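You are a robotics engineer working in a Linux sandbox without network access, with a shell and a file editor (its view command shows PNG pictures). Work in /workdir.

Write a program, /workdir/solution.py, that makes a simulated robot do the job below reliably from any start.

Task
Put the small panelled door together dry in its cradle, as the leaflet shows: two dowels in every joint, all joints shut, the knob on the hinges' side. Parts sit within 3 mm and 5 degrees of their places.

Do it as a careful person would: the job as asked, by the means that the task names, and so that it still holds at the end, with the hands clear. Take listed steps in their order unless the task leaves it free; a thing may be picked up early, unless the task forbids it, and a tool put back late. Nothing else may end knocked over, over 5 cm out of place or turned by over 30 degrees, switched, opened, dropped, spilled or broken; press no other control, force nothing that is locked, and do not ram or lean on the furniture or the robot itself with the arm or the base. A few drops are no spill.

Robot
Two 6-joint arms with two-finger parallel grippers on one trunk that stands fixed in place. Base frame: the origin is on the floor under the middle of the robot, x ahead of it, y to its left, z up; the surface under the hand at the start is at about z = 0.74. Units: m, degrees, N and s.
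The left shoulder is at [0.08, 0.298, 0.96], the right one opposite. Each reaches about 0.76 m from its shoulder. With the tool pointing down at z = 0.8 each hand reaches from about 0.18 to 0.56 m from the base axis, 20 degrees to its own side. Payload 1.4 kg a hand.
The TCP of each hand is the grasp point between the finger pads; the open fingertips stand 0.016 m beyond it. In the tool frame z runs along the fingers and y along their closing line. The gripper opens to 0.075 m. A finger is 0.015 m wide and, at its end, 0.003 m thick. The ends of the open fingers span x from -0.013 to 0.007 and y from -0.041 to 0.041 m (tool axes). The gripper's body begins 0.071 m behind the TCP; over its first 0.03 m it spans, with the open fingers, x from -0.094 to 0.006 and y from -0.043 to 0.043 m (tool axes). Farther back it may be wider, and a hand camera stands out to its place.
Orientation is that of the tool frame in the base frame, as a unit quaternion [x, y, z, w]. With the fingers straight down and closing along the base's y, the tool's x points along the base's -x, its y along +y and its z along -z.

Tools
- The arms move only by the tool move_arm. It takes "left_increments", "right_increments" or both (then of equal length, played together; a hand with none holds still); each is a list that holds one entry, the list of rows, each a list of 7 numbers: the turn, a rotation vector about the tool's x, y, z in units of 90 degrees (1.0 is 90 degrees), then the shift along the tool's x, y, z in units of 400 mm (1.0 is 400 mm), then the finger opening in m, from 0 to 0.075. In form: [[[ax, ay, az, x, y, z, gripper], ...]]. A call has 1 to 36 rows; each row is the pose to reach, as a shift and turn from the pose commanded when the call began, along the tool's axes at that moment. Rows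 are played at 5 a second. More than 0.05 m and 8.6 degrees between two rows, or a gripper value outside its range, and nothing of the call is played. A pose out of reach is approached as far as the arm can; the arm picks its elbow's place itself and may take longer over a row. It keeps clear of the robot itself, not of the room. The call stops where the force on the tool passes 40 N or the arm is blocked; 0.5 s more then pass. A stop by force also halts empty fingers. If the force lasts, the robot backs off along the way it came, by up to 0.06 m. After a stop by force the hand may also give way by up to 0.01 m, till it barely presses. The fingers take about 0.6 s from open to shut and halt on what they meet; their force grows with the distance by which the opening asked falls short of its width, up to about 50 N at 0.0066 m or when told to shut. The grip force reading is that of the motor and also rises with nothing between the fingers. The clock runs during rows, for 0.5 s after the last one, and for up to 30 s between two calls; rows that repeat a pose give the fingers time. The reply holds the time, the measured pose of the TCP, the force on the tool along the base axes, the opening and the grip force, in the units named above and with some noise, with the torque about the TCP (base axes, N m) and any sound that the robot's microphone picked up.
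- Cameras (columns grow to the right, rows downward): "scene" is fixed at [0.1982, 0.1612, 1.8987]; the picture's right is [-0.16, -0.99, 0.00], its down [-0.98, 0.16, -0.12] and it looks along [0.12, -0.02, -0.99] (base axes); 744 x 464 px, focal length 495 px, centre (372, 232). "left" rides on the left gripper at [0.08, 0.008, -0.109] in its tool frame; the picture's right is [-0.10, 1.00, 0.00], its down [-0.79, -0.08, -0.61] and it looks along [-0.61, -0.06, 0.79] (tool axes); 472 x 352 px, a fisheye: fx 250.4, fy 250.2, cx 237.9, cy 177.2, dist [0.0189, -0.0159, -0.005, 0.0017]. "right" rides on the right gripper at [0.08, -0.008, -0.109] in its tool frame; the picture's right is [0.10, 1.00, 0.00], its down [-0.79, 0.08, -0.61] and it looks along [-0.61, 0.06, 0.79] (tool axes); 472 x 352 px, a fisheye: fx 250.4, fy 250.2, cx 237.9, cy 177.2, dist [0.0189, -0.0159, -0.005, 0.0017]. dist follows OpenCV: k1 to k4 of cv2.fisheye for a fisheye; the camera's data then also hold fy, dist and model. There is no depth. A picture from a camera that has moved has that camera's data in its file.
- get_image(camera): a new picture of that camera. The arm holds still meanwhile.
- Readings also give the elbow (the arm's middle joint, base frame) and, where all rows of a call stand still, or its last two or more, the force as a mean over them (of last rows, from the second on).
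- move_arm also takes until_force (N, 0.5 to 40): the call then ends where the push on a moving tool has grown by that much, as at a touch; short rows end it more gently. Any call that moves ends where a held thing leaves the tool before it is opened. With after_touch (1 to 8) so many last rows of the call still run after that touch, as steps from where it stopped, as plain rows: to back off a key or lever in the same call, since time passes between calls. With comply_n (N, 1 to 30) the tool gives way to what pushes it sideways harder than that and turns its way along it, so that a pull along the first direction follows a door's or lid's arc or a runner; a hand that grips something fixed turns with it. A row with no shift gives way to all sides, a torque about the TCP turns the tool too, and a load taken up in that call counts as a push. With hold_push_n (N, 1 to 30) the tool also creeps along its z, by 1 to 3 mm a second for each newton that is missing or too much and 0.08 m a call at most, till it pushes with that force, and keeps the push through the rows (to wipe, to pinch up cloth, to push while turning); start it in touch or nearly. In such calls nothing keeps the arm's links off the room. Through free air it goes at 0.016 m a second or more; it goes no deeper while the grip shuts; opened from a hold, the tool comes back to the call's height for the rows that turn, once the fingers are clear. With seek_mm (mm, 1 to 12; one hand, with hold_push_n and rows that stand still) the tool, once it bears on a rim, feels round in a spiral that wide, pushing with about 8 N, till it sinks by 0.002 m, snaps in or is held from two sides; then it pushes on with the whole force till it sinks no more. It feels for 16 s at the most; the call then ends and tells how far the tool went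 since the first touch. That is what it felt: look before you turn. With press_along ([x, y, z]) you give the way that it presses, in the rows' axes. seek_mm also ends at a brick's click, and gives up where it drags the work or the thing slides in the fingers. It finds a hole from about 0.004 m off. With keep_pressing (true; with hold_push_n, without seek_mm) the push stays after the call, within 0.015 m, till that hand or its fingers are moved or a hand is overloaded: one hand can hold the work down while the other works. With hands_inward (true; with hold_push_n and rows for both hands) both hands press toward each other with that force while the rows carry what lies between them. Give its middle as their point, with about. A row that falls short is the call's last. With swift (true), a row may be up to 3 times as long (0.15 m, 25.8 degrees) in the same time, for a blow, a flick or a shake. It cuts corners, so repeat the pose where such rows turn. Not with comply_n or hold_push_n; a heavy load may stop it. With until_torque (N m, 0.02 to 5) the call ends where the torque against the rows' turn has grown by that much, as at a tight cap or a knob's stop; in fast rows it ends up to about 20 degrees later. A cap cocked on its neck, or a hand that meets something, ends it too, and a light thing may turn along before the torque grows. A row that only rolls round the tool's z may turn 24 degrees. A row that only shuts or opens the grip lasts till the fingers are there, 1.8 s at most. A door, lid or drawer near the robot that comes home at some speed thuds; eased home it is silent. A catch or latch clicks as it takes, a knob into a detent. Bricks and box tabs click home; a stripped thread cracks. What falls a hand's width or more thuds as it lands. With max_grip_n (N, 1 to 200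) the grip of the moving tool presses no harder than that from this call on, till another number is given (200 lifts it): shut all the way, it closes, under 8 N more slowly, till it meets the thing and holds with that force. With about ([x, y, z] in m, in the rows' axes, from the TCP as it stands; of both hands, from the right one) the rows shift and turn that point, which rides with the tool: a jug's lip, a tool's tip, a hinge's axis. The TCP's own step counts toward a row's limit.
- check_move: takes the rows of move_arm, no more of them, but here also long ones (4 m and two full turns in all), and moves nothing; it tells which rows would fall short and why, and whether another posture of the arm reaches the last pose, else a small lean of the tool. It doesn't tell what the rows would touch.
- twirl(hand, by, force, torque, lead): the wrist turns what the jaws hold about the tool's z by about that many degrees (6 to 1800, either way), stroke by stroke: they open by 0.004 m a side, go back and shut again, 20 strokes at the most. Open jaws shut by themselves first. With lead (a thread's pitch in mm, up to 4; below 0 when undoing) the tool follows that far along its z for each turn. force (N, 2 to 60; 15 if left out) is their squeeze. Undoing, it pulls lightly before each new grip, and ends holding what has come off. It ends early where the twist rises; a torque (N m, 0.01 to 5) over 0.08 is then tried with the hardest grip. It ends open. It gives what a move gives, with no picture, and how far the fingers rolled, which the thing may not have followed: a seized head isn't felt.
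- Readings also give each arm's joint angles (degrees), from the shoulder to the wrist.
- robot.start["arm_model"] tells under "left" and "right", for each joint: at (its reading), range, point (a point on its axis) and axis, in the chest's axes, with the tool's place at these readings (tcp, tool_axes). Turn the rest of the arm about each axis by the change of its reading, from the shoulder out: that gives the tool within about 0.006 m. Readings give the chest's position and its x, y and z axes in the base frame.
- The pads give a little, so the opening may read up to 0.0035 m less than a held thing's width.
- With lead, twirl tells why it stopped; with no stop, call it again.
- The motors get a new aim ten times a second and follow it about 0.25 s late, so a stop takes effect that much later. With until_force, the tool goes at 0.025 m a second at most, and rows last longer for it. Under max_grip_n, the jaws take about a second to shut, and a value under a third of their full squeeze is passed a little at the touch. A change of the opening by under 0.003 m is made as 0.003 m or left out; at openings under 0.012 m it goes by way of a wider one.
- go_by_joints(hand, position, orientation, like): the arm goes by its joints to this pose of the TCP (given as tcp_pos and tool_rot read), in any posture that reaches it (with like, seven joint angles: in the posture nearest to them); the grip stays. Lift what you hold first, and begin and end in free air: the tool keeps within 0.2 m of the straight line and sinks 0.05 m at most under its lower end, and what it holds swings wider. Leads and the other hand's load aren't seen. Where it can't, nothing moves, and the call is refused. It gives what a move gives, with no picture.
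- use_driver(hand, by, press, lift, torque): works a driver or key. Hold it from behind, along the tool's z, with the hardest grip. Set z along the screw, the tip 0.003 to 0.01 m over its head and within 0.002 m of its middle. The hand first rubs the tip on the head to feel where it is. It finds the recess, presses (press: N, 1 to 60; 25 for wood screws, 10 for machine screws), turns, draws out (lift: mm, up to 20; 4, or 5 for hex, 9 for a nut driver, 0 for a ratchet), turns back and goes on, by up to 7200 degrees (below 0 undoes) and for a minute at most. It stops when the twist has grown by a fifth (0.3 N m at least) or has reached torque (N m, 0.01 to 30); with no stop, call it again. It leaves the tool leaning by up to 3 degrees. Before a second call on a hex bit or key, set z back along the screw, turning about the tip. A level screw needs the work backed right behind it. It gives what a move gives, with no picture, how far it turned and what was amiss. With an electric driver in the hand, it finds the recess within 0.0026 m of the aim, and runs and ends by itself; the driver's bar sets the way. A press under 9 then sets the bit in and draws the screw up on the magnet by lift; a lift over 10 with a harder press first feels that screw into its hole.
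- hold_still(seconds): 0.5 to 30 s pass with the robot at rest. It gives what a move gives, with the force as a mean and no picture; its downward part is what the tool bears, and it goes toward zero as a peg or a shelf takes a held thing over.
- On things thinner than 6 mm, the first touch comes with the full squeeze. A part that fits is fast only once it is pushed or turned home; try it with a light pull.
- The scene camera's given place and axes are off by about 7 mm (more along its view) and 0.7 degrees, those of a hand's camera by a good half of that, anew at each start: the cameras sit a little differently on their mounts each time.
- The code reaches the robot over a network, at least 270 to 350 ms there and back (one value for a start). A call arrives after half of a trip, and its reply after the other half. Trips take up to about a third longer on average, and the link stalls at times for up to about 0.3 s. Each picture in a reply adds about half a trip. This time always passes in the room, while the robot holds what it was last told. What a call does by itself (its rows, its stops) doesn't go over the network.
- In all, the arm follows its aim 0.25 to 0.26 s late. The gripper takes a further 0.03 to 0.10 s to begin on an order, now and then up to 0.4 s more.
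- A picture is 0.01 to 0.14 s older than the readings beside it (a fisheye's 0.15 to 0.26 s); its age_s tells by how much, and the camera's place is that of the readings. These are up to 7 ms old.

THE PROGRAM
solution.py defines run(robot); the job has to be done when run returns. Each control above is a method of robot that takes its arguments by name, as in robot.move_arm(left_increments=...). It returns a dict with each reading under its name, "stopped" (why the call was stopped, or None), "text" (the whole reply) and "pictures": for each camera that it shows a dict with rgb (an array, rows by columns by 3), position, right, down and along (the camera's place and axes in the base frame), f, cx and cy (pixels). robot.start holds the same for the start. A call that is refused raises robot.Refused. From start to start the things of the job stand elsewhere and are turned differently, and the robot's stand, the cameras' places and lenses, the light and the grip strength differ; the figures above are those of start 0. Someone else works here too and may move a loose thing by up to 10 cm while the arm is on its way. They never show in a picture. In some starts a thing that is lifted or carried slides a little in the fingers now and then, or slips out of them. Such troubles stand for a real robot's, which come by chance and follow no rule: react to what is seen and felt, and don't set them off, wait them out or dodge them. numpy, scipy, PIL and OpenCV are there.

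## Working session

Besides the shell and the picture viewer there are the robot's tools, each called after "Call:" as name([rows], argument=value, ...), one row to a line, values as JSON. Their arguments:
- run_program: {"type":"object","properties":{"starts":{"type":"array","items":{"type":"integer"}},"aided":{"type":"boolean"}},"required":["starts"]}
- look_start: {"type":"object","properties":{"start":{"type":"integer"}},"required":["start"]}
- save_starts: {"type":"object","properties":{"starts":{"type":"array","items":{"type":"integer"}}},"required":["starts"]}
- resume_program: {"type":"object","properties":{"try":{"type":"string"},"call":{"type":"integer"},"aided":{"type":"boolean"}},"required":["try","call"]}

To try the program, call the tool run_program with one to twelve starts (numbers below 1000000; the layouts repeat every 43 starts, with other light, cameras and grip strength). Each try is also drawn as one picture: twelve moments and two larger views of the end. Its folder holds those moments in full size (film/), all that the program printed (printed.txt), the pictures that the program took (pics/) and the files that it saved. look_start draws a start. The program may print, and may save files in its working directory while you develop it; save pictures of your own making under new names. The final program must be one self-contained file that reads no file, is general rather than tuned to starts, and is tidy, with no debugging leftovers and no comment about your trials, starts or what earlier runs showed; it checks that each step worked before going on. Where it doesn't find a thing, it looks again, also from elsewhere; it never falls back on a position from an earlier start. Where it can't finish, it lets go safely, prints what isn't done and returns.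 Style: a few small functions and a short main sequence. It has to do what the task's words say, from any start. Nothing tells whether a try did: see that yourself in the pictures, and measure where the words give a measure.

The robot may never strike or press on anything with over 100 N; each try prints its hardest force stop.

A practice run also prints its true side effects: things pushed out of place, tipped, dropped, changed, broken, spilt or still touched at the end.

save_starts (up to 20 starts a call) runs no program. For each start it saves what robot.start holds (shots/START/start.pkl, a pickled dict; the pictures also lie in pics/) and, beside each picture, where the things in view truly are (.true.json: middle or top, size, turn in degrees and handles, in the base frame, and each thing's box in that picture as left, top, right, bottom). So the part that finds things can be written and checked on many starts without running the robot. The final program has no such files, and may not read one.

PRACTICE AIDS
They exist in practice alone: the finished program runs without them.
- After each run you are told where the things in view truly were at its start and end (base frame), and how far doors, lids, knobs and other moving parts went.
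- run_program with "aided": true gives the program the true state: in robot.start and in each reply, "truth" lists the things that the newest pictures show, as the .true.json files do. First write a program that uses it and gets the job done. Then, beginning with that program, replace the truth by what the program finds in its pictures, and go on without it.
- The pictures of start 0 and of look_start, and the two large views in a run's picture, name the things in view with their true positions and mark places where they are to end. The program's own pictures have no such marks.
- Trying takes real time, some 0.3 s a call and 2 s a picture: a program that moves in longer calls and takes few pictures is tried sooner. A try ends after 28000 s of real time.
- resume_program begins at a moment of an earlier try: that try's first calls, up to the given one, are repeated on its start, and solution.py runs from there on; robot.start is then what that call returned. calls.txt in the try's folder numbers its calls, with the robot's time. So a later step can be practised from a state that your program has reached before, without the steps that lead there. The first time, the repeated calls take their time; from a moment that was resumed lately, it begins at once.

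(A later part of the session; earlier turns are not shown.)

```bash
cd /workdir && cat src/a_geom.py src/c_hand.py
```

```text
"""Puts the small panelled door together in its cradle.

All places are kept in the bench frame: origin on the table under the middle of the cradle, y along the
cradle, z up. Things are found and followed by fitting their edges to the pictures.
"""
from contextlib import suppress
from dataclasses import dataclass, field, replace
from functools import cached_property, lru_cache
from itertools import islice, product

import cv2
import numpy as np
from scipy import ndimage
from scipy.optimize import least_squares
from scipy.spatial import ConvexHull
from scipy.spatial.transform import Rotation

MM = 0.001
DEG = np.pi / 180
UP = np.array([0.0, 0.0, 1.0])


class Trouble(Exception):
    """A step did not work."""


class NoWay(Trouble):
    """An arm cannot get somewhere."""


class Stopped(Trouble):
    """An arm met more resistance than the robot lets it push against."""


# ---------------------------------------------------------------- poses

def rx(a):
    c, s = np.cos(a), np.sin(a)
    return np.array([[1, 0, 0], [0, c, -s], [0, s, c]])


def ry(a):
    c, s = np.cos(a), np.sin(a)
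    return np.array([[c, 0, s], [0, 1, 0], [-s, 0, c]])


def rz(a):
    c, s = np.cos(a), np.sin(a)
    return np.array([[c, -s, 0], [s, c, 0], [0, 0, 1]])


def pose(R=np.eye(3), p=(0, 0, 0)):
    T = np.eye(4)
    T[:3, :3], T[:3, 3] = R, p
    return T


def inv(T):
    return pose(T[:3, :3].T, -T[:3, :3].T @ T[:3, 3])


def twist(x):
    """The pose for a shift and a rotation vector."""
    return pose(cv2.Rodrigues(np.array(x[3:], float))[0], x[:3])


def twists(rows):
    poses = np.tile(np.eye(4), (len(rows), 1, 1))
    poses[:, :3, :3], poses[:, :3, 3] = Rotation.from_rotvec(rows[:, 3:]).as_matrix(), rows[:, :3]
    return poses


def untwist(T):
    return np.r_[T[:3, 3], Rotation.from_matrix(T[:3, :3]).as_rotvec()]


def offset(A, B):
    """Shift and rotation vector that lead from A to B, in the outer axes."""
    return untwist(pose(B[:3, :3] @ A[:3, :3].T, B[:3, 3] - A[:3, 3]))


def shifted(T, d):
    return pose(T[:3, :3], T[:3, 3] + d)


def turned(T, point, turn):
    """A pose turned about a point by a rotation vector."""
    return pose(p=point) @ twist(np.r_[0, 0, 0, turn]) @ pose(p=-point) @ T


def levelled(T):
    """The upright pose at the same place whose y has the same heading."""
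    return pose(rz(np.arctan2(-T[0, 1], T[1, 1])), T[:3, 3])


def carry(T, points):
    """Points moved by a pose, or by each of many."""
    points = np.asarray(points)
    return points @ np.swapaxes(T[..., :3, :3], -1, -2) + (T[:, None, :3, 3] if T.ndim > 2 else T[:3, 3])


def length(v):
    return np.linalg.norm(v, axis=-1)


def pointing(yaw, pitch, roll=0.0):
    """Tool axes: fingers down, leaning by pitch towards the heading yaw."""
    return rz(yaw) @ ry(-pitch) @ rx(roll) @ np.diag([-1.0, 1.0, -1.0])


# ---------------------------------------------------------------- an arm, from its foot

JOINT_LOW = np.array([-148, -88, -70, -178, -88, -118]) * DEG
JOINT_HIGH = np.array([148, 118, 85, -2, 88, 118]) * DEG
WRIST_TO_TCP = np.array([0.044, 0, 0.1663])


def links(q):
    """The tool's pose, a point on each joint's axis, and these axes."""
    turret = rz(q[0])
    shoulder = turret @ [0.02, 0, 0]
    elbow = shoulder + turret @ ry(q[1]) @ [0, 0, 0.264]
    wrist = elbow + turret @ ry(q[1] + q[2]) @ [0.245, 0, 0.06]
    pitched = turret @ ry(q[1] + q[2] + q[3])
    centre = wrist + pitched @ [0, 0, -0.074]
    R = pitched @ rx(q[4]) @ rz(q[5]) @ pointing(0, 0)
    return (pose(R, centre + R @ WRIST_TO_TCP), np.array([0 * UP, shoulder, elbow, wrist, centre, centre]),
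            np.array([UP, turret[:, 1], turret[:, 1], turret[:, 1], pitched[:, 0], -R[:, 2]]))


def forward(q):
    return links(q)[0]


def jacobian(q):
    T, points, axes = links(q)
    return np.vstack([np.cross(axes, T[:3, 3] - points).T, axes.T])


def inverse(T):
    """Joint angles for a tool pose, or for each of many; the elbow is straight where a pose is too far."""
    x, y, z = (T[..., :3, 3] - T[..., :3, :3] @ WRIST_TO_TCP).T
    turn = np.arctan2(y, x)
    ahead, left, up = np.moveaxis(T[..., :3, :3] * (-1, 1, -1), (-2, -1), (0, 1))
    ahead, left = np.cos(turn) * ahead + np.sin(turn) * left, np.cos(turn) * left - np.sin(turn) * ahead
    pitch = np.arctan2(ahead[2], up[2])
    out, high = np.hypot(x, y) - 0.02 + 0.074 * np.sin(pitch), z + 0.074 * np.cos(pitch)
    upper, lower = 0.264, np.hypot(0.245, 0.06)
    bend = np.arccos(np.clip((out ** 2 + high ** 2 - upper ** 2 - lower ** 2) / (2 * upper * lower), -1, 1))
    shoulder = np.arctan2(out, high) - np.arctan2(lower * np.sin(bend), upper + lower * np.cos(bend))
    elbow = bend - np.arctan2(0.245, 0.06)
    return np.array([turn, shoulder, elbow, pitch - shoulder - elbow,
                     np.arcsin(np.clip(-left[2], -1, 1)), np.arctan2(left[0], left[1])]).T


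def room(q):
    """The least angle that any joint has left."""
    return np.minimum(q - JOINT_LOW, JOINT_HIGH - q).min(-1)


def weight_torques(q):
    """About what each joint bears of the arm's own weight."""
    T, points, axes = links(q)
    centres = np.vstack([(points[1:5] + points[2:6]) / 2, carry(T, [-0.035, 0, -0.095])])
    weights = np.triu(np.ones((6, 5)), -1) * [14.4, 9.6, 4.6, 3.9, 7.4]
    levers = weights @ centres - weights.sum(1)[:, None] * points
    return levers[:, 0] * axes[:, 1] - levers[:, 1] * axes[:, 0]


# ---------------------------------------------------------------- shapes, given in mm

def line(a, b, step=4):
    """Samples of a straight edge: rows of point and direction."""
    a, span = np.array(a, float), np.subtract(b, a)
    n = max(1, round(length(span) / step))
    return np.c_[(a + span * (np.arange(n)[:, None] + 0.5) / n) * MM, np.tile(span / length(span), (n, 1))]


def chain(points, step=4):
    return np.vstack([line(a, b, step) for a, b in zip(points, points[1:])])


def rectangle(x0, x1, y0, y1, z, step=4):
    return chain([(x0, y0, z), (x1, y0, z), (x1, y1, z), (x0, y1, z), (x0, y0, z)], step)


def ring(x, y, z, radius, n=14):
    a = (np.arange(n) + 0.5) * 2 * np.pi / n
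    return np.c_[np.c_[x + radius * np.cos(a), y + radius * np.sin(a), z + 0 * a] * MM, -np.sin(a), np.cos(a), 0 * a]


def box_edges(x0, x1, y0, y1, z0, z1, step=4):
    posts = [line((x, y, z0), (x, y, z1), step) for x in (x0, x1) for y in (y0, y1)]
    return np.vstack([rectangle(x0, x1, y0, y1, z0, step), rectangle(x0, x1, y0, y1, z1, step), *posts])


def hull(points):
    """A convex solid as twelve planes."""
    return np.resize(np.unique(ConvexHull(np.array(points) * MM).equations.round(6), axis=0), (12, 4))


def box(x0, x1, y0, y1, z0, z1):
    return hull(list(product((x0, x1), (y0, y1), (z0, z1))))


def rod(x, y, radius, z0, z1):
    return hull([(x + radius * np.cos(a), y + radius * np.sin(a), z)
                 for a in np.arange(10) * np.pi / 5 for z in (z0, z1)])


def distance(solids, points):
    """How far each point lies from the nearest solid at least; below zero inside."""
    return np.min([(planes[:, :3] @ points.T + planes[:, 3:]).max(0) for planes in solids], axis=0)


def hidden(eye, points, solids, grown):
    """Which points lie behind the solids when these are grown by so much?"""
    out = np.zeros(len(points), bool)
    for planes in solids:
        rate = planes[:, :3] @ (points - eye).T
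        rate[rate == 0] = 1e-12
        meets = (grown - planes[:, :3] @ eye - planes[:, 3])[:, None] / rate
        out |= np.where(rate < 0, meets, 0).max(0).clip(0) < np.where(rate < 0, 1, meets).min(0).clip(None, 1)
    return out


class Shape:
    """Convex solids, the edges that show in pictures, and points that outline it for clearances."""

    def __init__(self, boxes, edges=None, solids=(), outline=()):
        self.solids = np.array([box(*b) for b in boxes] + list(solids))
        self.edges = np.vstack(edges or [box_edges(*b) for b in boxes])
        self.points = np.vstack([box_edges(*b, step=5) for b in boxes] + list(outline))[:, :3]


JOINTS = (-125, 0, 125)
HOLES = [joint + side for joint in JOINTS for side in (-11, 11)]
STILE_TOP, RAIL_TOP = 45, 155


def cradle_shape():
    """The cradle, with the edges of the table's rim."""
    boxes, edges = [], [rectangle(-255, 415.5, -605.5, 602, 0, 20)]
    for s in (-1, 1):
        boxes += [(-40, 40, s * 151, s * 170, 0, 28.2), (s * 28.2, s * 40, -170, 170, 0, 6)]
        edges += [line((-40, s * 170, z), (40, s * 170, z), 6) for z in (0, 28.2)]
        for t, (near, far) in product((-1, 1), ((33.1, 57), (126.3, 170))):
            boxes += [(t * 13, t * 40, s * near, s * far, 0, 28.2)]
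            top = [(13, near), (40, near), (40, far)] + [(13, far)] * (far < 170)
            edges += [chain([(t * x, s * y, 28.2) for x, y in top], 6)]
            edges += [line((t * 40, s * y, 6), (t * 40, s * y, 28.2), 6) for y in (near, far)]
        edges += [line((s * x, a, 6), (s * x, a + 66, 6), 7) for x in (28.2, 40) for a in (-125, -33, 59)]
    return Shape(boxes, edges)


def hinge_stile_shape():
    edges = [rectangle(-12, 12, -150, 150, 22.5, 5)] + [ring(0, y, 22.5, 5.1) for y in HOLES]
    edges += [rectangle(-3, 3, s * 19.2, s * 106, 22.5, 7) for s in (-1, 1)]
    return Shape([(-12, 12, -150, 150, -22.5, 22.5)], edges)


def rack_shape():
    holes = [ring(x, y, 11, 5.4, 8) for x in (-22.5, 22.5) for y in range(-90, 91, 36)]
    return Shape([(-43, 43, -110, 110, -11, 11)], [box_edges(-43, 43, -110, 110, -11, 11, 7)] + holes)


def rail_shape(grooves):
    edges = [box_edges(-12, 12, -25, 25, -55, 55, 3)] + [ring(0, y, z, 5.1) for y in (-11, 11) for z in (-55, 55)]
    for s, z in product(grooves, (-55, 55)):
        edges += [chain([(-3, s * 25, z), (-3, s * 19, z), (3, s * 19, z), (3, s * 25, z)], 2),
                  line((np.sign(z) * 3, s * 25, -55), (np.sign(z) * 3, s * 25, 55), 5)]
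    return Shape([(-12, 12, -25, 25, -55, 55)], edges)


def panel_shape():
    """A board that is chamfered round its upper and lower ends."""
    boxes = [(-2.5, 2.5, -43, 43, -58, 58), (-1.3, 1.3, -41.8, 41.8, -60, 60)]
    corners = [line((-1.2, y, z), (1.2, y, z), 0.5) for b in boxes for y in b[2:4] for z in b[4:]]
    return Shape(boxes, [box_edges(*boxes[0])] + [rectangle(*boxes[1][:4], z) for z in (-60, 60)] + corners)


KNOB = pose(ry(90 * DEG), (-28 * MM, 0, 3 * MM))
LEAFLET = [(-10, -211.5, -10), (-10, 211.5, -10), (135, 211.5, 258), (135, -211.5, 258)]
SHAPES = {
    'cradle': cradle_shape(),
    'hinge stile': hinge_stile_shape(),
    'rack': rack_shape(),
    'dowel': Shape([], [ring(0, 0, 20, 3.9, 12), ring(0, 0, -18.8, 4.7, 12), line((0, -5, -17), (0, -5, 17), 2.5),
                        line((0, 5, -17), (0, 5, 17), 2.5)],
                   [rod(0, 0, 5.1, -20, 20)], [ring(0, 0, z, 5, 8) for z in range(-20, 21, 5)]),
    'rail': rail_shape([]),
    'end rail': rail_shape([1]),
    'middle rail': rail_shape([-1, 1]),
    'panel': panel_shape(),
    'knob stile': Shape([(-12, 12, -150, 150, -22.5, 22.5), (-34, -12, -11, 11, -8, 14)],
                        [box_edges(-12, 12, -150, 150, -22.5, 22.5, 5)]),
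    'knob': Shape([(-5, 5, -5, 5, -2, 2)], [line((0, y, -2), (0, y, 2), 0.4) for y in (-11, 11)]),
    'stand': Shape([(-30, 30, -115, 115, -14, 14)], [box_edges(-30, 30, -115, 115, -14, 14, 6)]),
    'leaflet': Shape([], [chain(LEAFLET + LEAFLET[:1], 15)], [hull(LEAFLET + [(260, y, -10) for y in (-212, 212)])],
                     [chain(LEAFLET + LEAFLET[:1], 8)]),
    'trunk': Shape([(-60, 161, -422, 422, 783, 850), (10, 115, 250, 350, 850, 1000), (10, 115, -350, -250, 850, 1000)]),
}

FINGER_BACK = [(13.5, 3.0), (6.5, 4.3), (-7.5, 6.9), (-12.5, 8.1), (-17.5, 10.0), (-27.5, 14.0), (-47.5, 22.6)]


@lru_cache(None)
def gripper_shape(opening):
    """The gripper with its camera at an opening given in mm."""
    solids, outline, edges = [], [], []
    for s in (-1, 1):
        def section(z, thick):
            return [(x, s * (opening / 2 + y), z) for x, y in ((6.7, 0), (6.7, thick), (z - 18, thick), (z - 18, 0))]
        for a, b in (((16, 3), (-12, 8)), ((-12, 8), (-52, 25)), ((-52, 25), (-71, 26))):
            solids += [hull(section(*a) + section(*b))]
            outline += [line(p, q) for p, q in zip(section(*a), section(*b))]
        outline += [chain(section(16, 3) + section(16, 3)[:1], 3)]
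        edges += [chain([(6.5, s * (opening / 2 + y), z) for z, y in FINGER_BACK], 2),
                  line((-11.3, s * opening / 2, 5), (-31.4, s * (opening / 2 + 1.2), -14), 2),
                  line((6.5, s * (opening / 2 + 1), 15.5), (6.5, s * (opening / 2 + 2), 15.5), 0.15)]
    boxes = [(-94, 7, -45, 45, -101, -66), (-90, 0, -45, 45, -210, -101), (0, 65, -15, 15, -150, -118),
             (65, 108, -25, 25, -145, -100)]
    shape = Shape([], edges, solids + [box(*b) for b in boxes], outline + [box_edges(*b, step=9) for b in boxes])
    shape.seen = shape.solids[:-2]
    return shape


def facing(kind, poses, eye):
    """The poses, those of round things turned so that x and z point to the eye's side."""
    if kind in ('dowel', 'knob'):
        poses, sight = poses.copy(), eye - poses[..., :3, 3]
        poses[..., :3, 2] *= np.where((poses[..., :3, 2] * sight).sum(-1, keepdims=True) < 0, -1, 1)
        side = np.cross(poses[..., :3, 2], sight)
        poses[..., :3, 1] = side / length(side)[..., None]
        poses[..., :3, 0] = np.cross(poses[..., :3, 1], poses[..., :3, 2])
    return poses


@dataclass(eq=False)
class Thing:
    kind: str
    T: np.ndarray
    opening: int = 0
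    shades: tuple = (0, 0)

    @property
    def shape(self):
        return gripper_shape(self.opening) if self.kind == 'gripper' else SHAPES[self.kind]

    @property
    def family(self):
        return self.kind.split()[-1]

    @property
    def at(self):
        return self.T[:3, 3]

    def solids(self):
        return self.shape.solids @ inv(self.T)

    def points(self):
        return carry(self.T, self.shape.points)

    def foot(self):
        """The point under its middle that is as low as any of it."""
        return np.r_[self.at[:2], self.points()[:, 2].min()]

    def edges(self, eye):
        """Its edge samples that face an eye: rows of point and direction."""
        edges, T = self.shape.edges, facing(self.kind, self.T, eye)
        if self.kind != 'gripper':
            edges = edges[~hidden(carry(inv(T), eye), edges[:, :3], self.shape.solids, -0.7 * MM)]
        edges = np.c_[carry(T, edges[:, :3]), edges[:, 3:] @ T[:3, :3].T]
        return np.vstack([edges, Thing('knob', T @ KNOB).edges(eye)]) if self.kind == 'knob stile' else edges


# ---------------------------------------------------------------- a hand

# The model of an arm: foot (6), joint zeros (6), bending per N m (6), play (6), camera on its mount (6).
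MODEL_GUESS = np.r_[0, 0, 0, 0, -0.8, 0, np.zeros(6), 0.05, 0.03, 0.05, 0.62, 0.75, 0.35, -0.12, 0, 0, 0, -0.03, 0, np.zeros(6)] * DEG
MODEL_SPREAD = np.r_[spread(60, 90, 3, 0.3, 0.5, 2), np.array([0.01, 2, 2, 2, 3, 1.5]) * DEG,
                     np.array([0.001, 0.05, 0.08, 0.3, 0.3, 0.1, 0.05, 0.02, 0.02, 0.03, 0.06, 0.06]) * DEG,
                     spread(4, 4, 9, 0.5, 0.5, 0.5)]
BENCH_GUESS = pose(p=(0.47, 0.08, 0.74))
JOINT_SCATTER = np.array([0.06, 0.03, 0.04, 0.07, 0.12, 0.15]) * DEG
PLAY = 0.14 * DEG
STIFFNESS = np.array([80, 80, 80, 10, 10, 10])
DESCENT_BIAS = np.array([0, 0.4, 0, 0, 0, 0]) * DEG
FLEX = np.array([0.05, 0.05, 0.07, 0.4, 0.6, 0.35]) * DEG


class Hand:
    """An arm with its gripper and camera. Its readings are turned into true poses by a model fitted to pictures."""

    def __init__(self, robot, side):
        self.robot, self.side, self.sign = robot, side, 1 if side == 'left' else -1
        self.foot = pose(p=(0.06, 0.3 * self.sign, 0.96))
        self.stand, self.spread = inv(BENCH_GUESS) @ self.foot, MODEL_SPREAD
        self.mount = pose(rz(self.sign * 5.65 * DEG)) @ pose(ry(-37.75 * DEG) @ rz(90 * DEG), (0.0804, 0, -0.1094))
        self.model, self.sightings, self.finger_fits = MODEL_GUESS, {}, []
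        self.opening, self.lag, self.strain, self.q = 0.075, np.zeros(6), np.zeros(6), None
        self.load, self.tip, self.bias = None, np.zeros(3), DESCENT_BIAS
        self.read(robot.start)
        self.aim = self.q

    def read(self, reply):
        R = Rotation.from_quat(reply[f'{self.side}_tool_rot']).as_matrix()
        self.stands_at(pose(R, reply[f'{self.side}_tcp_pos']))
        self.reply, self.gap = reply, reply[f'{self.side}_opening']
        self.force = np.array(reply.get(f'{self.side}_mean force', reply[f'{self.side}_wrist_force']))

    def stands_at(self, reading):
        q = inverse(inv(self.foot) @ reading)
        if self.q is not None:
            self.lag = np.clip(self.lag + (q - self.q) / PLAY, -1, 1)
        self.q = q

    @staticmethod
    def bend(model, torques, lag):
        """True joint angles less the read ones."""
        return model[6:12] + model[12:18] * torques + model[18:24] * lag

    @property
    def base(self):
        return self.stand @ twist(self.model[:6])

    @property
    def camera(self):
        return self.mount @ twist(self.model[24:])

    def tool_at(self, q):
        return self.base @ forward(q + self.bend(self.model, weight_torques(q), self.lag) + FLEX * self.strain)

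    @property
    def tool(self):
        return self.tool_at(self.q)

    def joints_for(self, T):
        """The readings at which the tool truly has this pose."""
        q = inverse(inv(self.base) @ T)
        return q - self.bend(self.model, weight_torques(q), self.lag) - FLEX * self.strain

    def within_reach(self, T, pivot, most=50):
        """The readings for a pose that leans about a pivot as little as the arm needs, and that lean in degrees."""
        axis = np.cross(pivot - self.base[:3, 3], UP)
        for lean in sorted(np.arange(-most, most + 0.1, 0.5), key=abs):
            q = self.joints_for(turned(T, pivot, axis / length(axis) * lean * DEG))
            if room(q) > 1.5 * DEG:
                return q, abs(lean)
        return None, np.inf

    def near(self, T):
        """The readings for a pose, leaning about the tip of what it holds if need be."""
        q, _ = self.within_reach(T, carry(T, self.tip))
        if q is None:
            raise NoWay(f'the {self.side} arm does not reach there')
        return q

    def gripper(self, T=None, opening=None):
        opening = self.gap if opening is None else opening
        return Thing('gripper', self.tool if T is None else T, round(opening / MM))

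    def body(self, T, opening=None):
        """The gripper with the tool at a pose, and what it holds or else how it is at another opening."""
        return [self.gripper(T), Thing(self.load.kind, T @ self.load.T) if self.load else self.gripper(T, opening)]

    def lowest(self, T):
        return min(part.points()[:, 2].min() for part in self.body(T))

    def call(self, control, **arguments):
        try:
            self.read(getattr(self.robot, control)(**arguments))
        except self.robot.Refused as refusal:
            raise Trouble(f'the robot refused a move: {refusal}') from None
        if self.load and self.opening == 0 and self.gap < 2 * MM:
            kind, self.load, self.tip = self.load.kind, None, np.zeros(3)
            self.aim = self.q
            raise Trouble(f'the {kind} has slipped from the fingers')
        if self.reply['stopped']:
            self.aim, self.strain = self.q, np.zeros(6)
            raise Stopped(f"the {self.side} arm was stopped: {self.reply['stopped']}")

    def play_rows(self, aims, step=0.048):
        """Moves through these joint angles, one row each, or more where they lie over a step apart."""
        joints, turn = [self.aim], min(step / 0.15, 8.4 * DEG)
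        for aim in aims:
            way = offset(forward(joints[-1]), forward(aim))
            joints += list(np.linspace(joints[-1], aim, 2 + int(max(length(way[:3]) / step, length(way[3:]) / turn)))[1:])
        for first in range(1, len(joints), 36):
            back = inv(forward(self.aim))
            rows = [untwist(back @ forward(q)) for q in joints[first:first + 36]]
            rows = [[*map(float, row[3:] / (90 * DEG)), *map(float, row[:3] / 0.4), float(self.opening)] for row in rows]
            self.call('move_arm', **{f'{self.side}_increments': [rows]})
            self.aim = joints[first:first + 36][-1]

    def travel(self, waypoints, step=0.04, rest=1):
        """Moves by the joints through the waypoints, in rows of at most step that ease in and out."""
        path, self.bias = [self.aim], DESCENT_BIAS
        if not waypoints:
            return
        for q in waypoints:
            path += list(np.linspace(path[-1], q, 5)[1:])
        poses = [forward(q) for q in path]
        moves = np.array([offset(a, b) for a, b in zip(poses, poses[1:])])
        need = np.r_[0, np.cumsum(np.maximum(length(moves[:, :3]) / step, length(moves[:, 3:]) / (8 * DEG)) + 1e-6)]
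        share = np.linspace(0, 1, int(1.3 * need[-1]) + 2)[1:]
        share -= 0.29 * np.sin(2 * np.pi * share) / (2 * np.pi)
        joints = np.array([np.interp(share * need[-1], need, column) for column in np.array(path).T]).T
        self.play_rows(list(joints) + [path[-1]] * rest)

    def glide(self, poses, step=8 * MM):
        """Moves slowly through poses that lie close together."""
        self.play_rows([self.near(T) + self.bias for T in [*poses, poses[-1]]], step)

    def steer(self, T, heights):
        """Comes down through heights in mm over a pose, and corrects the aim each time for sag and friction."""
        for height in heights:
            q = self.near(shifted(T, height * MM * UP))
            self.glide([shifted(T, height * MM * UP)])
            self.bias = self.bias + 0.5 * (q - self.q)
            log('      steer', height, (carry(self.tool, self.tip) - carry(self.tool_at(q), self.tip)) / MM, (self.q - q) / DEG)  # DEV

    def lower(self, T):
        """Comes down to a pose in ever smaller steps."""
        top = self.above(T) / MM
        self.steer(T, [top - 8, top - 14, *np.linspace(top - 14, 8, 1 + int(np.ceil((top - 22) / 13)))[1:], 4])
        for height in (1.5, 0, -0.5, -1):
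            if self.above(T) > 0.8 * MM:
                self.steer(T, [height])

    def relax(self):
        """Stops pushing."""
        if self.strain.any():
            self.strain = np.zeros(6)
            self.play_rows(list(np.linspace(self.aim, self.q, 6)[1:]))

    def press(self, T, force, sways=()):
        """Pushes the tip down with a force, at the height it has come to, and otherwise keeps to a pose.

        The joints are soft, so each is aimed as far ahead as its share of the push bends it. The sways are
        rotation vectors by which the tool rocks meanwhile. Returns how far above its place the tip then is.
        """
        level = shifted(T, (self.above(T) - 0.04 * MM * force) * UP)
        tip = carry(level, self.tip)
        self.strain = force * (np.array([UP, np.cross(tip - level[:3, 3], UP)]) @ self.base[:3, :3]).ravel() @ jacobian(self.q)
        aims = [self.near(turned(level, tip, sway)) - self.strain / STIFFNESS for sway in [0 * UP, *sways]]
        count = 2 + int(abs(aims[0] - self.aim).max() / (3 * DEG))
        with suppress(Stopped):
            self.play_rows([*np.linspace(self.aim, aims[0], count + 1)[1:], *aims[1:], aims[0], aims[0]])
        log('  press', force, len(sways), (carry(self.tool, self.tip) - carry(T, self.tip)) / MM, offset(T, self.tool)[3:] / DEG, self.force)  # DEV
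        if force and length((carry(self.tool, self.tip) - tip)[:2]) > 8.5 * MM:
            self.relax()
            raise Trouble(f'the {self.load.kind} has strayed from its place')
        return self.above(T)

    def above(self, T):
        """How much higher the tip is than it would be at a pose."""
        return (carry(self.tool, self.tip) - carry(T, self.tip))[2]

    def go_by_joints(self, q):
        T = self.foot @ forward(q)
        self.call('go_by_joints', hand=self.side, position=T[:3, 3].tolist(),
                  orientation=Rotation.from_matrix(T[:3, :3]).as_quat().tolist())
        self.aim = q

    def parked(self):
        return inverse(pose(pointing(self.sign * 60 * DEG, 0), (0.08, 0.19 * self.sign, 0.04)))

    def set_opening(self, opening):
        self.opening = float(opening)
        self.play_rows([self.aim] * 2)

    def picture(self):
        picture = self.robot.get_image(camera=self.side)['pictures'][self.side]
        self.stands_at(camera_pose(picture) @ inv(self.mount))
        view = View(picture, self.tool @ self.camera, self.gripper())
        view.stance = (*self.q, *weight_torques(self.q), *self.lag)
        return view

    def stands_beside(self, other):
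        """Takes the bench's place over from the other arm."""
        self.stand = shifted(self.stand, other.model[:3] * (1, 1, 0))
        self.spread = np.r_[15 * MM, 15 * MM, MODEL_SPREAD[2:]]

    def predict(self, model, stance):
        """The poses of tool and camera that a model tells for the joints' readings, torques and lag."""
        q, torques, lag = np.reshape(stance, (3, 6))
        tool = self.stand @ twist(model[:6]) @ forward(q + self.bend(model, torques, lag))
        return tool, tool @ self.mount @ twist(model[24:])

    def expect(self, view):
        view.gripper.T, view.T = self.predict(self.model, view.stance)

    def fit_fingers(self, view):
        """Notes where the fingers show, which tells how the camera sits on its mount."""
        self.expect(view)
        fingers = Thing('gripper', view.gripper.T, view.gripper.opening)
        if not self.finger_fits:
            edges = fingers.shape.edges
            rim = 1.5 * MM * np.outer(np.sign(edges[:, 1] * edges[:, 0]), (0, 1, 0))
            outside, inside = (carry(fingers.T, edges[:, :3] + side * rim) for side in (1, -1))
            light = cv2.GaussianBlur(np.log(view.rgb.max(-1).astype(np.float32) + 10), (0, 0), 1)
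            shifts = product(range(-12, 13, 2), range(-12, 13, 2), range(-27, 28, 3))
            poses = np.array([view.T @ pose(p=np.array(shift) * MM) for shift in shifts])
            lit = [sample(light, view.project(p, poses)).mean(1) for p in (outside, inside)]
            fingers.T = view.T @ inv(poses[np.argmax(lit[0] - lit[1])]) @ fingers.T
        fit = align([fingers], [view], [], spread(5, 5, 9, 0.4, 0.4, 0.4), view.T)
        if fit.support > 0.65:
            self.finger_fits.append((inv(fit.move @ fingers.T) @ view.T, np.linalg.cholesky(fit.information / 4 + np.eye(6)).T))

    def sight(self, view, door):
        """Looks for the cradle in a view, as widely as the model is in doubt, and keeps what shows for the model."""
        self.expect(view)
        scatter = np.kron(np.eye(2), self.base[:3, :3]) @ jacobian(view.stance[:6])
        scatter[:3] += np.cross(scatter[3:].T, view.eye - view.gripper.at).T
        scatter = np.kron(np.eye(2), view.T[:3, :3].T) @ scatter * JOINT_SCATTER
        doubt = [100 * untwist(inv(view.T) @ self.predict(self.model + row / 100, view.stance)[1]) for row in self.doubts]
        doubt = np.vstack([doubt, scatter.T])
        sigma = length(doubt.T)
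        unsure = length(sigma[3:]) > 1 * DEG
        edges = np.vstack([view.open_edges(thing, door) for thing in CRADLE])
        if len(edges) < (250 if unsure else 30):
            return
        if unsure:
            view.move(inv(search(view, edges, view.T, np.linalg.cholesky(doubt.T @ doubt).T)) @ view.T)
        reaches = (4, 3, 3, 2, 1.5)
        fit = locate(view, CRADLE, door, np.minimum(2 * sigma, spread(15, 15, 15, 3, 3, 3)), reaches)
        log('  sight', sigma / UNIT, round(fit.support, 2), fit.samples)  # DEV
        if fit.support < (0.72 if unsure else 0.6):
            return self.expect(view)
        scatter = 2 * np.linalg.inv(fit.information + np.eye(6)) + scatter @ scatter.T
        self.sightings[view.stance] = view.T, np.linalg.inv(np.linalg.cholesky(scatter))

    def refit(self):
        def misfit(model):
            parts = [weight @ untwist(inv(T) @ self.predict(model, stance)[1])
                     for stance, (T, weight) in self.sightings.items()]
            parts += [weight @ untwist(inv(T) @ self.mount @ twist(model[24:])) for T, weight in self.finger_fits]
            parts = [part / (1 + part @ part / 20) ** 0.25 for part in parts]
            return np.concatenate([*parts, (model - MODEL_GUESS) / self.spread])
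        fit = least_squares(misfit, self.model, x_scale=MODEL_SPREAD, max_nfev=10)
        self.model = fit.x
        self.doubts = np.linalg.inv(np.linalg.cholesky(fit.jac.T @ fit.jac))

    def learn(self, view, door):
        """Fits the model anew, also to where the fingers and the cradle show in this view."""
        self.fit_fingers(view)
        self.refit()
        self.sight(view, door)
        self.refit()

    def review(self, views, door):
        """Goes over the views once more with the model as it now is."""
        for view in views:
            self.sight(view, door)
        self.refit()
        if len(self.sightings) < 3 or not self.finger_fits:
            raise Trouble(f'the {self.side} camera does not show the cradle well enough')
        for view in views:
            self.sight(view, door)
```

```bash
cd /workdir && cat src/f_plan.py
```

```text
# ---------------------------------------------------------------- planning

def in_door(kind, y, z, T=np.eye(4)):
    return Thing(kind, shifted(T, np.array([0, y, z]) * MM))


LOWER_DOWELS, UPPER_DOWELS = ([in_door('dowel', y, z) for y in HOLES] for z in (STILE_TOP, RAIL_TOP))
RAILS = [in_door('end rail', -125, 100), in_door('middle rail', 0, 100), in_door('end rail', 125, 100, HALF_TURN)]
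PANELS = [in_door('panel', y, 99) for y in (-62.5, 62.5)]


@dataclass(eq=False)
class Grip:
    """The tool's pose in a thing's frame, the thing's width, how unhandy that is, and how short of home it lets go.

    A slanting grip needs slack between the open fingers, and gives the thing a tipping as they shut.
    """
    T: np.ndarray
    width: float
    cost: float
    short: float
    slack: float = 0.0
    tipping: np.ndarray = field(default_factory=pose)


def make_grip(point, yaw, pitch, width, cost, pad=(0, 0, 0), short=0):
    """The grip that lays a point of the pads on a point of the thing, in mm and degrees."""
    R = pointing(yaw * DEG, pitch * DEG)
    return Grip(pose(R, (point - R @ pad) * MM), width * MM, cost, short * MM)


def slanting_grip(y, way):
    """A grip for a stile that lies close to something: the fingers tip it away, over its lower edge."""
    tipping = turned(np.eye(4), np.array([way * 12, 0, -22.5]) * MM, (0, way * 22 * DEG, 0))
    return replace(make_grip((0, y, 16), np.sign(y) * 90, 0, 24, WEAK), slack=23 * MM, tipping=tipping)


# Grips that cost this much serve only to move things about on the table.
WEAK = 8
GRIPS = {
    'dowel': [make_grip((0, 0, 12), 0, p, 10, abs(p - 20) / 15, (0, 0, 9)) for p in (20, 8, 32, 44, -5, -20)]
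    + [make_grip((0, 0, 10), 0, 53, 10, 5, (0, 0, 12.5)), make_grip((0, 0, 12), 0, -46, 10, 6, (3.5, 0, 13.5))]
    + [make_grip((0, 0, z), 0, p, 10, WEAK, (2, 0, 12.5)) for p, z in [(60, 16), *product((70, 90, -70), (0, 13))]],
    'rail': [make_grip((0, 0, 42), yaw, p, width, abs(p - 15) / 15 + (width < 30), (-3, 0, 0))
             for yaw, width in ((0, 50), (90, 24), (180, 50), (270, 24)) for p in (15, 0, 28, 40, 52, 64, -15, -46)]
    + [make_grip((0, 0, 0), yaw, 90, width, WEAK, (0, 0, 8)) for yaw, width in ((0, 50), (90, 24), (180, 50), (270, 24))],
    'panel': [make_grip((0, y, 60 - depth), 90, p, 5, abs(p - 8) / 30 + depth / 30 + abs(y) / 40)
              for p in range(-16, 25, 8) for y in (0, -12, 12) for depth in (15, 30, 45, 55)]
    + [make_grip((0, 0, 20), 90, 32, 5, 2.5)]
    + [make_grip((0, y, 42), 90, p, 5, 3 + short / 10, short=short)
       for p, short in ((-24, 14), (-32, 24), (-40, 36)) for y in (0, -12, -24)],
    'stile': [make_grip((0, side * y, 2), side * 90, p, 24, abs(p) / 30 + y / 20)
              for side in (1, -1) for p in range(-45, 46, 15) for y in (26, 38, 50)]
    + [slanting_grip(y, way) for y in (-26, 26) for way in (1, -1)],
}
FLIPS = [np.eye(4), pose(ry(np.pi))]
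SYMMETRIES = {
    'dowel': np.array([flip @ pose(rz(yaw * DEG)) for flip in FLIPS for yaw in range(0, 360, 15)]),
    'end rail': np.array(FLIPS),
    'middle rail': np.array(FLIPS + [HALF_TURN @ flip for flip in FLIPS]),
    'panel': np.array([np.eye(4), HALF_TURN]),
    'knob stile': np.array([np.eye(4)]),
}
RESTS = {
    'dowel': [resting('dowel', [0]), resting('dowel', range(0, 180, 45), ry(90 * DEG))],
    'rail': [resting('rail', range(0, 360, 45)), resting('rail', range(0, 360, 45), ry(90 * DEG))],
    'panel': [],
    'stile': [resting('knob stile', range(0, 360, 20))],
}


class Surroundings:
    """The table and things that a hand has to keep clear of."""

    def __init__(self, things):
        self.parts = [(t.points(), t.solids()) for t in things]
        self.bounds = np.array([(points.min(0), points.max(0)) for points, _ in self.parts])

    def near(self, points, margin):
        near = (points.min(0) - margin < self.bounds[:, 1]) & (self.bounds[:, 0] < points.max(0) + margin)
        return [self.parts[k] for k in np.flatnonzero(near.all(1))]

    def gap(self, thing, table=-1.5 * MM):
        points, solids = thing.points(), thing.solids()
        gaps = [points[:, 2].min() - table, 30 * MM]
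        for their_points, their_solids in self.near(points, 30 * MM):
            gaps += [distance(their_solids, points).min(), distance(solids, their_points).min()]
        return min(gaps)

    def gripper_gap(self, hand, T, opening, table=-1.5 * MM):
        """The gap to the gripper at a pose, also as the robot reads it: it keeps that pose off its own trunk."""
        gap = self.gap(hand.gripper(T, opening), table)
        if (T[:3, 3] - hand.base[:3, 3])[0] < 0.25:
            gap = min(gap, TRUNK.gap(hand.gripper(hand.foot @ forward(hand.joints_for(T)), opening), -1) - 2 * MM)
        return gap

    def arm_gap(self, hand, q):
        """The gap to the wrist and the forearm."""
        _, _, elbow, wrist, centre, _ = carry(hand.base, links(q)[1])
        points = np.vstack([np.linspace(centre, wrist, 3), np.linspace(wrist, elbow, 7)])
        return min([30 * MM] + [distance(solids, points).min() - 42 * MM for _, solids in self.near(points, 70 * MM)])

    def hides(self, point, eye):
        return any(hidden(eye, point[None], solids, 0)[0] for _, solids in self.near(np.array([point, eye]), 0))


TRUNK = Surroundings([Thing('trunk', np.eye(4))])


def approach_cost(hand, T, thing, opening, around, way, short):
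    """How unhandy it is to bring the gripper straight down from a way above a pose at a thing to short of it."""
    pivot = thing.foot() + way * UP
    top, lean = hand.within_reach(shifted(T, (way + 4 * MM) * UP), pivot, 9 if thing.kind == 'panel' else 3)
    if top is None:
        return np.inf
    gap = around.arm_gap(hand, hand.joints_for(T))
    for height in np.linspace(short, way + 20 * MM, 4):
        gap = min(gap, around.gripper_gap(hand, shifted(T, height * UP), opening))
        if gap < 0.5 * MM:
            return np.inf
    return lean + 8 * MM / gap + 4 * around.hides(pivot + 5 * MM * UP, (hand.tool_at(top) @ hand.camera)[:3, 3])


def best_approach(hand, thing, hold, opening, around, way, short=0.0):
    """The cost and pose of the handiest way to bring the tool to a pose in a thing's frame."""
    poses = thing.T @ SYMMETRIES[thing.kind] @ hold
    q = inverse(inv(hand.base) @ poses) - hand.model[6:12]
    costs = 6 * DEG / room(q).clip(1e-6) + (q[:, 4] ** 2 + 0.4 * q[:, 5] ** 2) + 20 * poses[:, 2, 1] ** 2
    costs += ((-45 * DEG - q[:, 2]).clip(0) / (10 * DEG)) ** 2
    costs[(room(q) < 2 * DEG) | (poses[:, 2, 2] > -0.4) | (abs(poses[:, 2, 1]) > 0.4)] = np.inf
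    best = np.inf, None
    for k in np.argsort(costs):
        if costs[k] >= best[0]:
            break
        cost = costs[k] + approach_cost(hand, poses[k], thing, opening, around, way, short)
        best = min(best, (cost, poses[k]), key=lambda pair: pair[0])
    return best


@dataclass
class Move:
    """A hand takes a thing in a grip and brings it to a pose."""
    cost: float = np.inf
    hand: Hand = None
    thing: Thing = None
    grip: Grip = None
    start: np.ndarray = None
    end: np.ndarray = None
    goal: Thing = None


WAY_IN = {'dowel': 20 * MM, 'rail': 20 * MM, 'panel': 116 * MM, 'stile': 20 * MM}
WAY_OUT = {'dowel': 20 * MM, 'rail': 20 * MM, 'panel': 30 * MM, 'stile': 20 * MM}


class Planner:
    """Plans moves among things as they now stand."""

    def __init__(self, hands, things):
        self.hands, self.things = hands, things
        self.around = lru_cache(None)(lambda moved: Surroundings([t for t in things if t is not moved]))
        self.take, self.put = lru_cache(None)(self.take), lru_cache(None)(self.put)

    def take(self, hand, thing, grip):
        return best_approach(hand, thing, grip.tipping @ grip.T, grip.width + grip.slack + 10 * MM, self.around(thing),
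                             WAY_OUT[thing.family])

    def put(self, hand, goal, grip):
        return best_approach(hand, goal, grip.T, max(grip.width + 6 * MM, 13 * MM), self.around(None),
                             WAY_IN[goal.family], grip.short)

    def holds(self, grips):
        return product(sorted(grips, key=lambda grip: grip.cost), self.hands)

    def in_place(self, thing, grips=None, goal=None):
        """The handiest way to take hold of a thing where it is."""
        best = Move()
        for grip, hand in self.holds(grips or GRIPS[thing.family]):
            if grip.cost + 0.5 > best.cost:
                break
            take, start = self.take(hand, thing, grip)
            if grip.cost + take < best.cost:
                best = Move(grip.cost + take, hand, thing, grip, start, start, goal)
        return best

    def direct(self, thing, goal, limit=WEAK):
        """The handiest move of a thing to a goal, in a grip that costs less than a limit."""
        best = Move()
        for grip, hand in self.holds(GRIPS[thing.family]):
            if grip.cost + 1 > min(best.cost, limit):
                break
            take, start = self.take(hand, thing, grip)
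            if grip.cost + take < best.cost:
                put, end = self.put(hand, goal, grip)
                if grip.cost + put + take < best.cost:
                    best = Move(grip.cost + put + take, hand, thing, grip, start, end, goal)
        return best

    def free_places(self, thing, rests):
        """The thing as it could rest on the table, beginning with the places that both arms reach best."""
        chest = self.hands[0].base @ inv(self.hands[0].foot)
        spots = carry(chest, [(x, y, 0.74) for x in np.arange(0.26, 0.52, 0.03) for y in np.arange(-0.48, 0.49, 0.04)])
        for spot, (R, z) in product(sorted(spots, key=lambda spot: length(spot - carry(chest, (0.35, 0, 0.74)))), rests):
            place = Thing(thing.kind, pose(R, (*spot[:2], z)))
            if place.points()[:, 0].min() > -0.24 and self.around(thing).gap(place, -np.inf) > 25 * MM:
                yield place

    def aside(self, move):
        """The move that brings what a hand holds back to where it was, or else to a free place."""
        grip = replace(move.grip, T=inv(move.hand.load.T))
        for place in [move.thing, *self.free_places(move.thing, sum(RESTS[move.thing.family], []))]:
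            cost, end = self.put(move.hand, place, replace(grip, short=0))
            if cost < 25:
                return replace(move, end=end, goal=place)
        raise NoWay(f'there is no room for the {move.thing.kind}')

    def roundabout(self, thing, goals, coming=()):
        """The move to a place on the table from which a thing gets on best, when other things have come."""
        others, best, least = [t for t in self.things if t is not thing], Move(), np.inf
        now, later = Planner(self.hands, others), Planner(self.hands, [*others, *coming])
        for rests in RESTS[thing.family]:
            for place in islice(self.free_places(thing, rests), 25 * len(rests)):
                move = now.direct(thing, place, least)
                if move.cost < least:
                    onward = min(later.direct(place, goal, min(least - move.cost, WEAK)).cost for goal in goals)
                    onward = min(onward, 40 + min(later.in_place(place).cost, 30))
                    if move.cost + onward < least:
                        best, least = move, move.cost + onward
            if best.hand:
                break
        return best


def next_move(hands, things, loose, goals):
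    """The handiest move of a loose part to one of the goals, else towards them.

    Parts that the rails and panels would shut in go first, and dowels of that sort are moved away in time.
    """
    if sum(thing.family == goals[0].family for thing in loose) < len(goals):
        raise Trouble(f'a {goals[0].family} is missing')
    coming = [part for part in RAILS + PANELS if part not in things]
    now, later = Planner(hands, things), Planner(hands, things + coming)
    urge = {t: min(later.in_place(t).cost, 40) for t in loose if t.family in ('dowel', goals[0].family)}
    if goals == RAILS:
        for dowel in (t for t in urge if t.kind == 'dowel' and urge[t] > now.in_place(t).cost + 6):
            if (move := now.roundabout(dowel, UPPER_DOWELS[::2], coming)).hand:
                return move
    pairs = [(thing, goal) for thing in urge for goal in goals if thing.kind == goal.kind]
    def rank(move):
        if goals[0].kind != 'panel' or move.hand is None:
            return move.cost - 2 * urge.get(move.thing, 0)
        then = Planner(hands, [t for t in things if t is not move.thing] + [move.goal])
        return move.cost + min([99] + [then.direct(t, goal).cost for t, goal in pairs if t != move.thing and goal != move.goal])

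    move = min((now.direct(*pair) for pair in pairs), default=Move(), key=rank)
    for thing in sorted(dict(pairs), key=urge.get):
        if move.hand is None:
            move = now.roundabout(thing, [goal for goal in goals if goal.kind == thing.kind])
    if move.hand is None:
        raise NoWay(f'no {goals[0].family} is within reach')
    return move


def route(hand, goal, around, height, opening):
    """Three legs of readings that lead to a pose: straight up, across at a height or over what is higher, and down."""
    def gap(q):
        return min(around.arm_gap(hand, q), *map(around.gap, hand.body(hand.tool_at(q), opening)))

    def rise(T, margin):
        """How far a pose must rise to be clear."""
        lift = max(0, height - hand.lowest(T))
        while gap(q := hand.near(shifted(T, lift * UP))) < margin or hand.lowest(hand.tool_at(q)) < height - 3 * MM:
            lift += 10 * MM
        return lift

    def climb(T, lift):
        return [hand.near(shifted(T, z * UP)) for z in np.linspace(0, lift, 2 + int(lift / (20 * MM)))]

    ends, ways = (hand.tool, goal), []
    lifts = np.array([rise(T, 12 * MM) for T in ends])
    first, last = (hand.near(shifted(T, lift * UP)) for T, lift in zip(ends, lifts))
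    shares = np.linspace(0, 1, 4 + int(abs(last - first).max() / (4 * DEG)))
    for inward in (0, 0.06, 0.12, 0.18):
        with suppress(NoWay):
            poses = [shifted(hand.tool_at(first + share * (last - first)), (-inward * np.sin(np.pi * share), 0, 0))
                     for share in shares]
            more = np.r_[0, [rise(T, 29 * MM if abs(last - first).max() > 8 * DEG else 10 * MM) for T in poses[1:-1]], 0]
            more = ndimage.maximum_filter1d(more, 3)
            across = np.array([hand.near(shifted(T, lift * UP)) for T, lift in zip(poses, more)])
            least = min(map(gap, np.vstack([across, (across[1:] + across[:-1]) / 2])))
            log('    route', inward, lifts / MM, more / MM, 'least %.0f' % (least / MM))  # DEV
            radii = [length(forward(q)[:2, 3]) for q in across]
            if least > 8 * MM and min(radii) > min(0.135, radii[0], radii[-1]) - 5 * MM:
                ways.append((more.max() + inward / 2, more[[0, -1]] + lifts, across))
                if more.max() < 35 * MM:
                    break
    if not ways:
        raise NoWay(f'the {hand.side} hand has no free way')
    _, lifts, across = min(ways, key=lambda way: way[0])
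    up, down = (climb(T, lift) if lift > MM else [] for T, lift in zip(ends, lifts))
    return up[1:], list(across[1:]), down[-2::-1]
```

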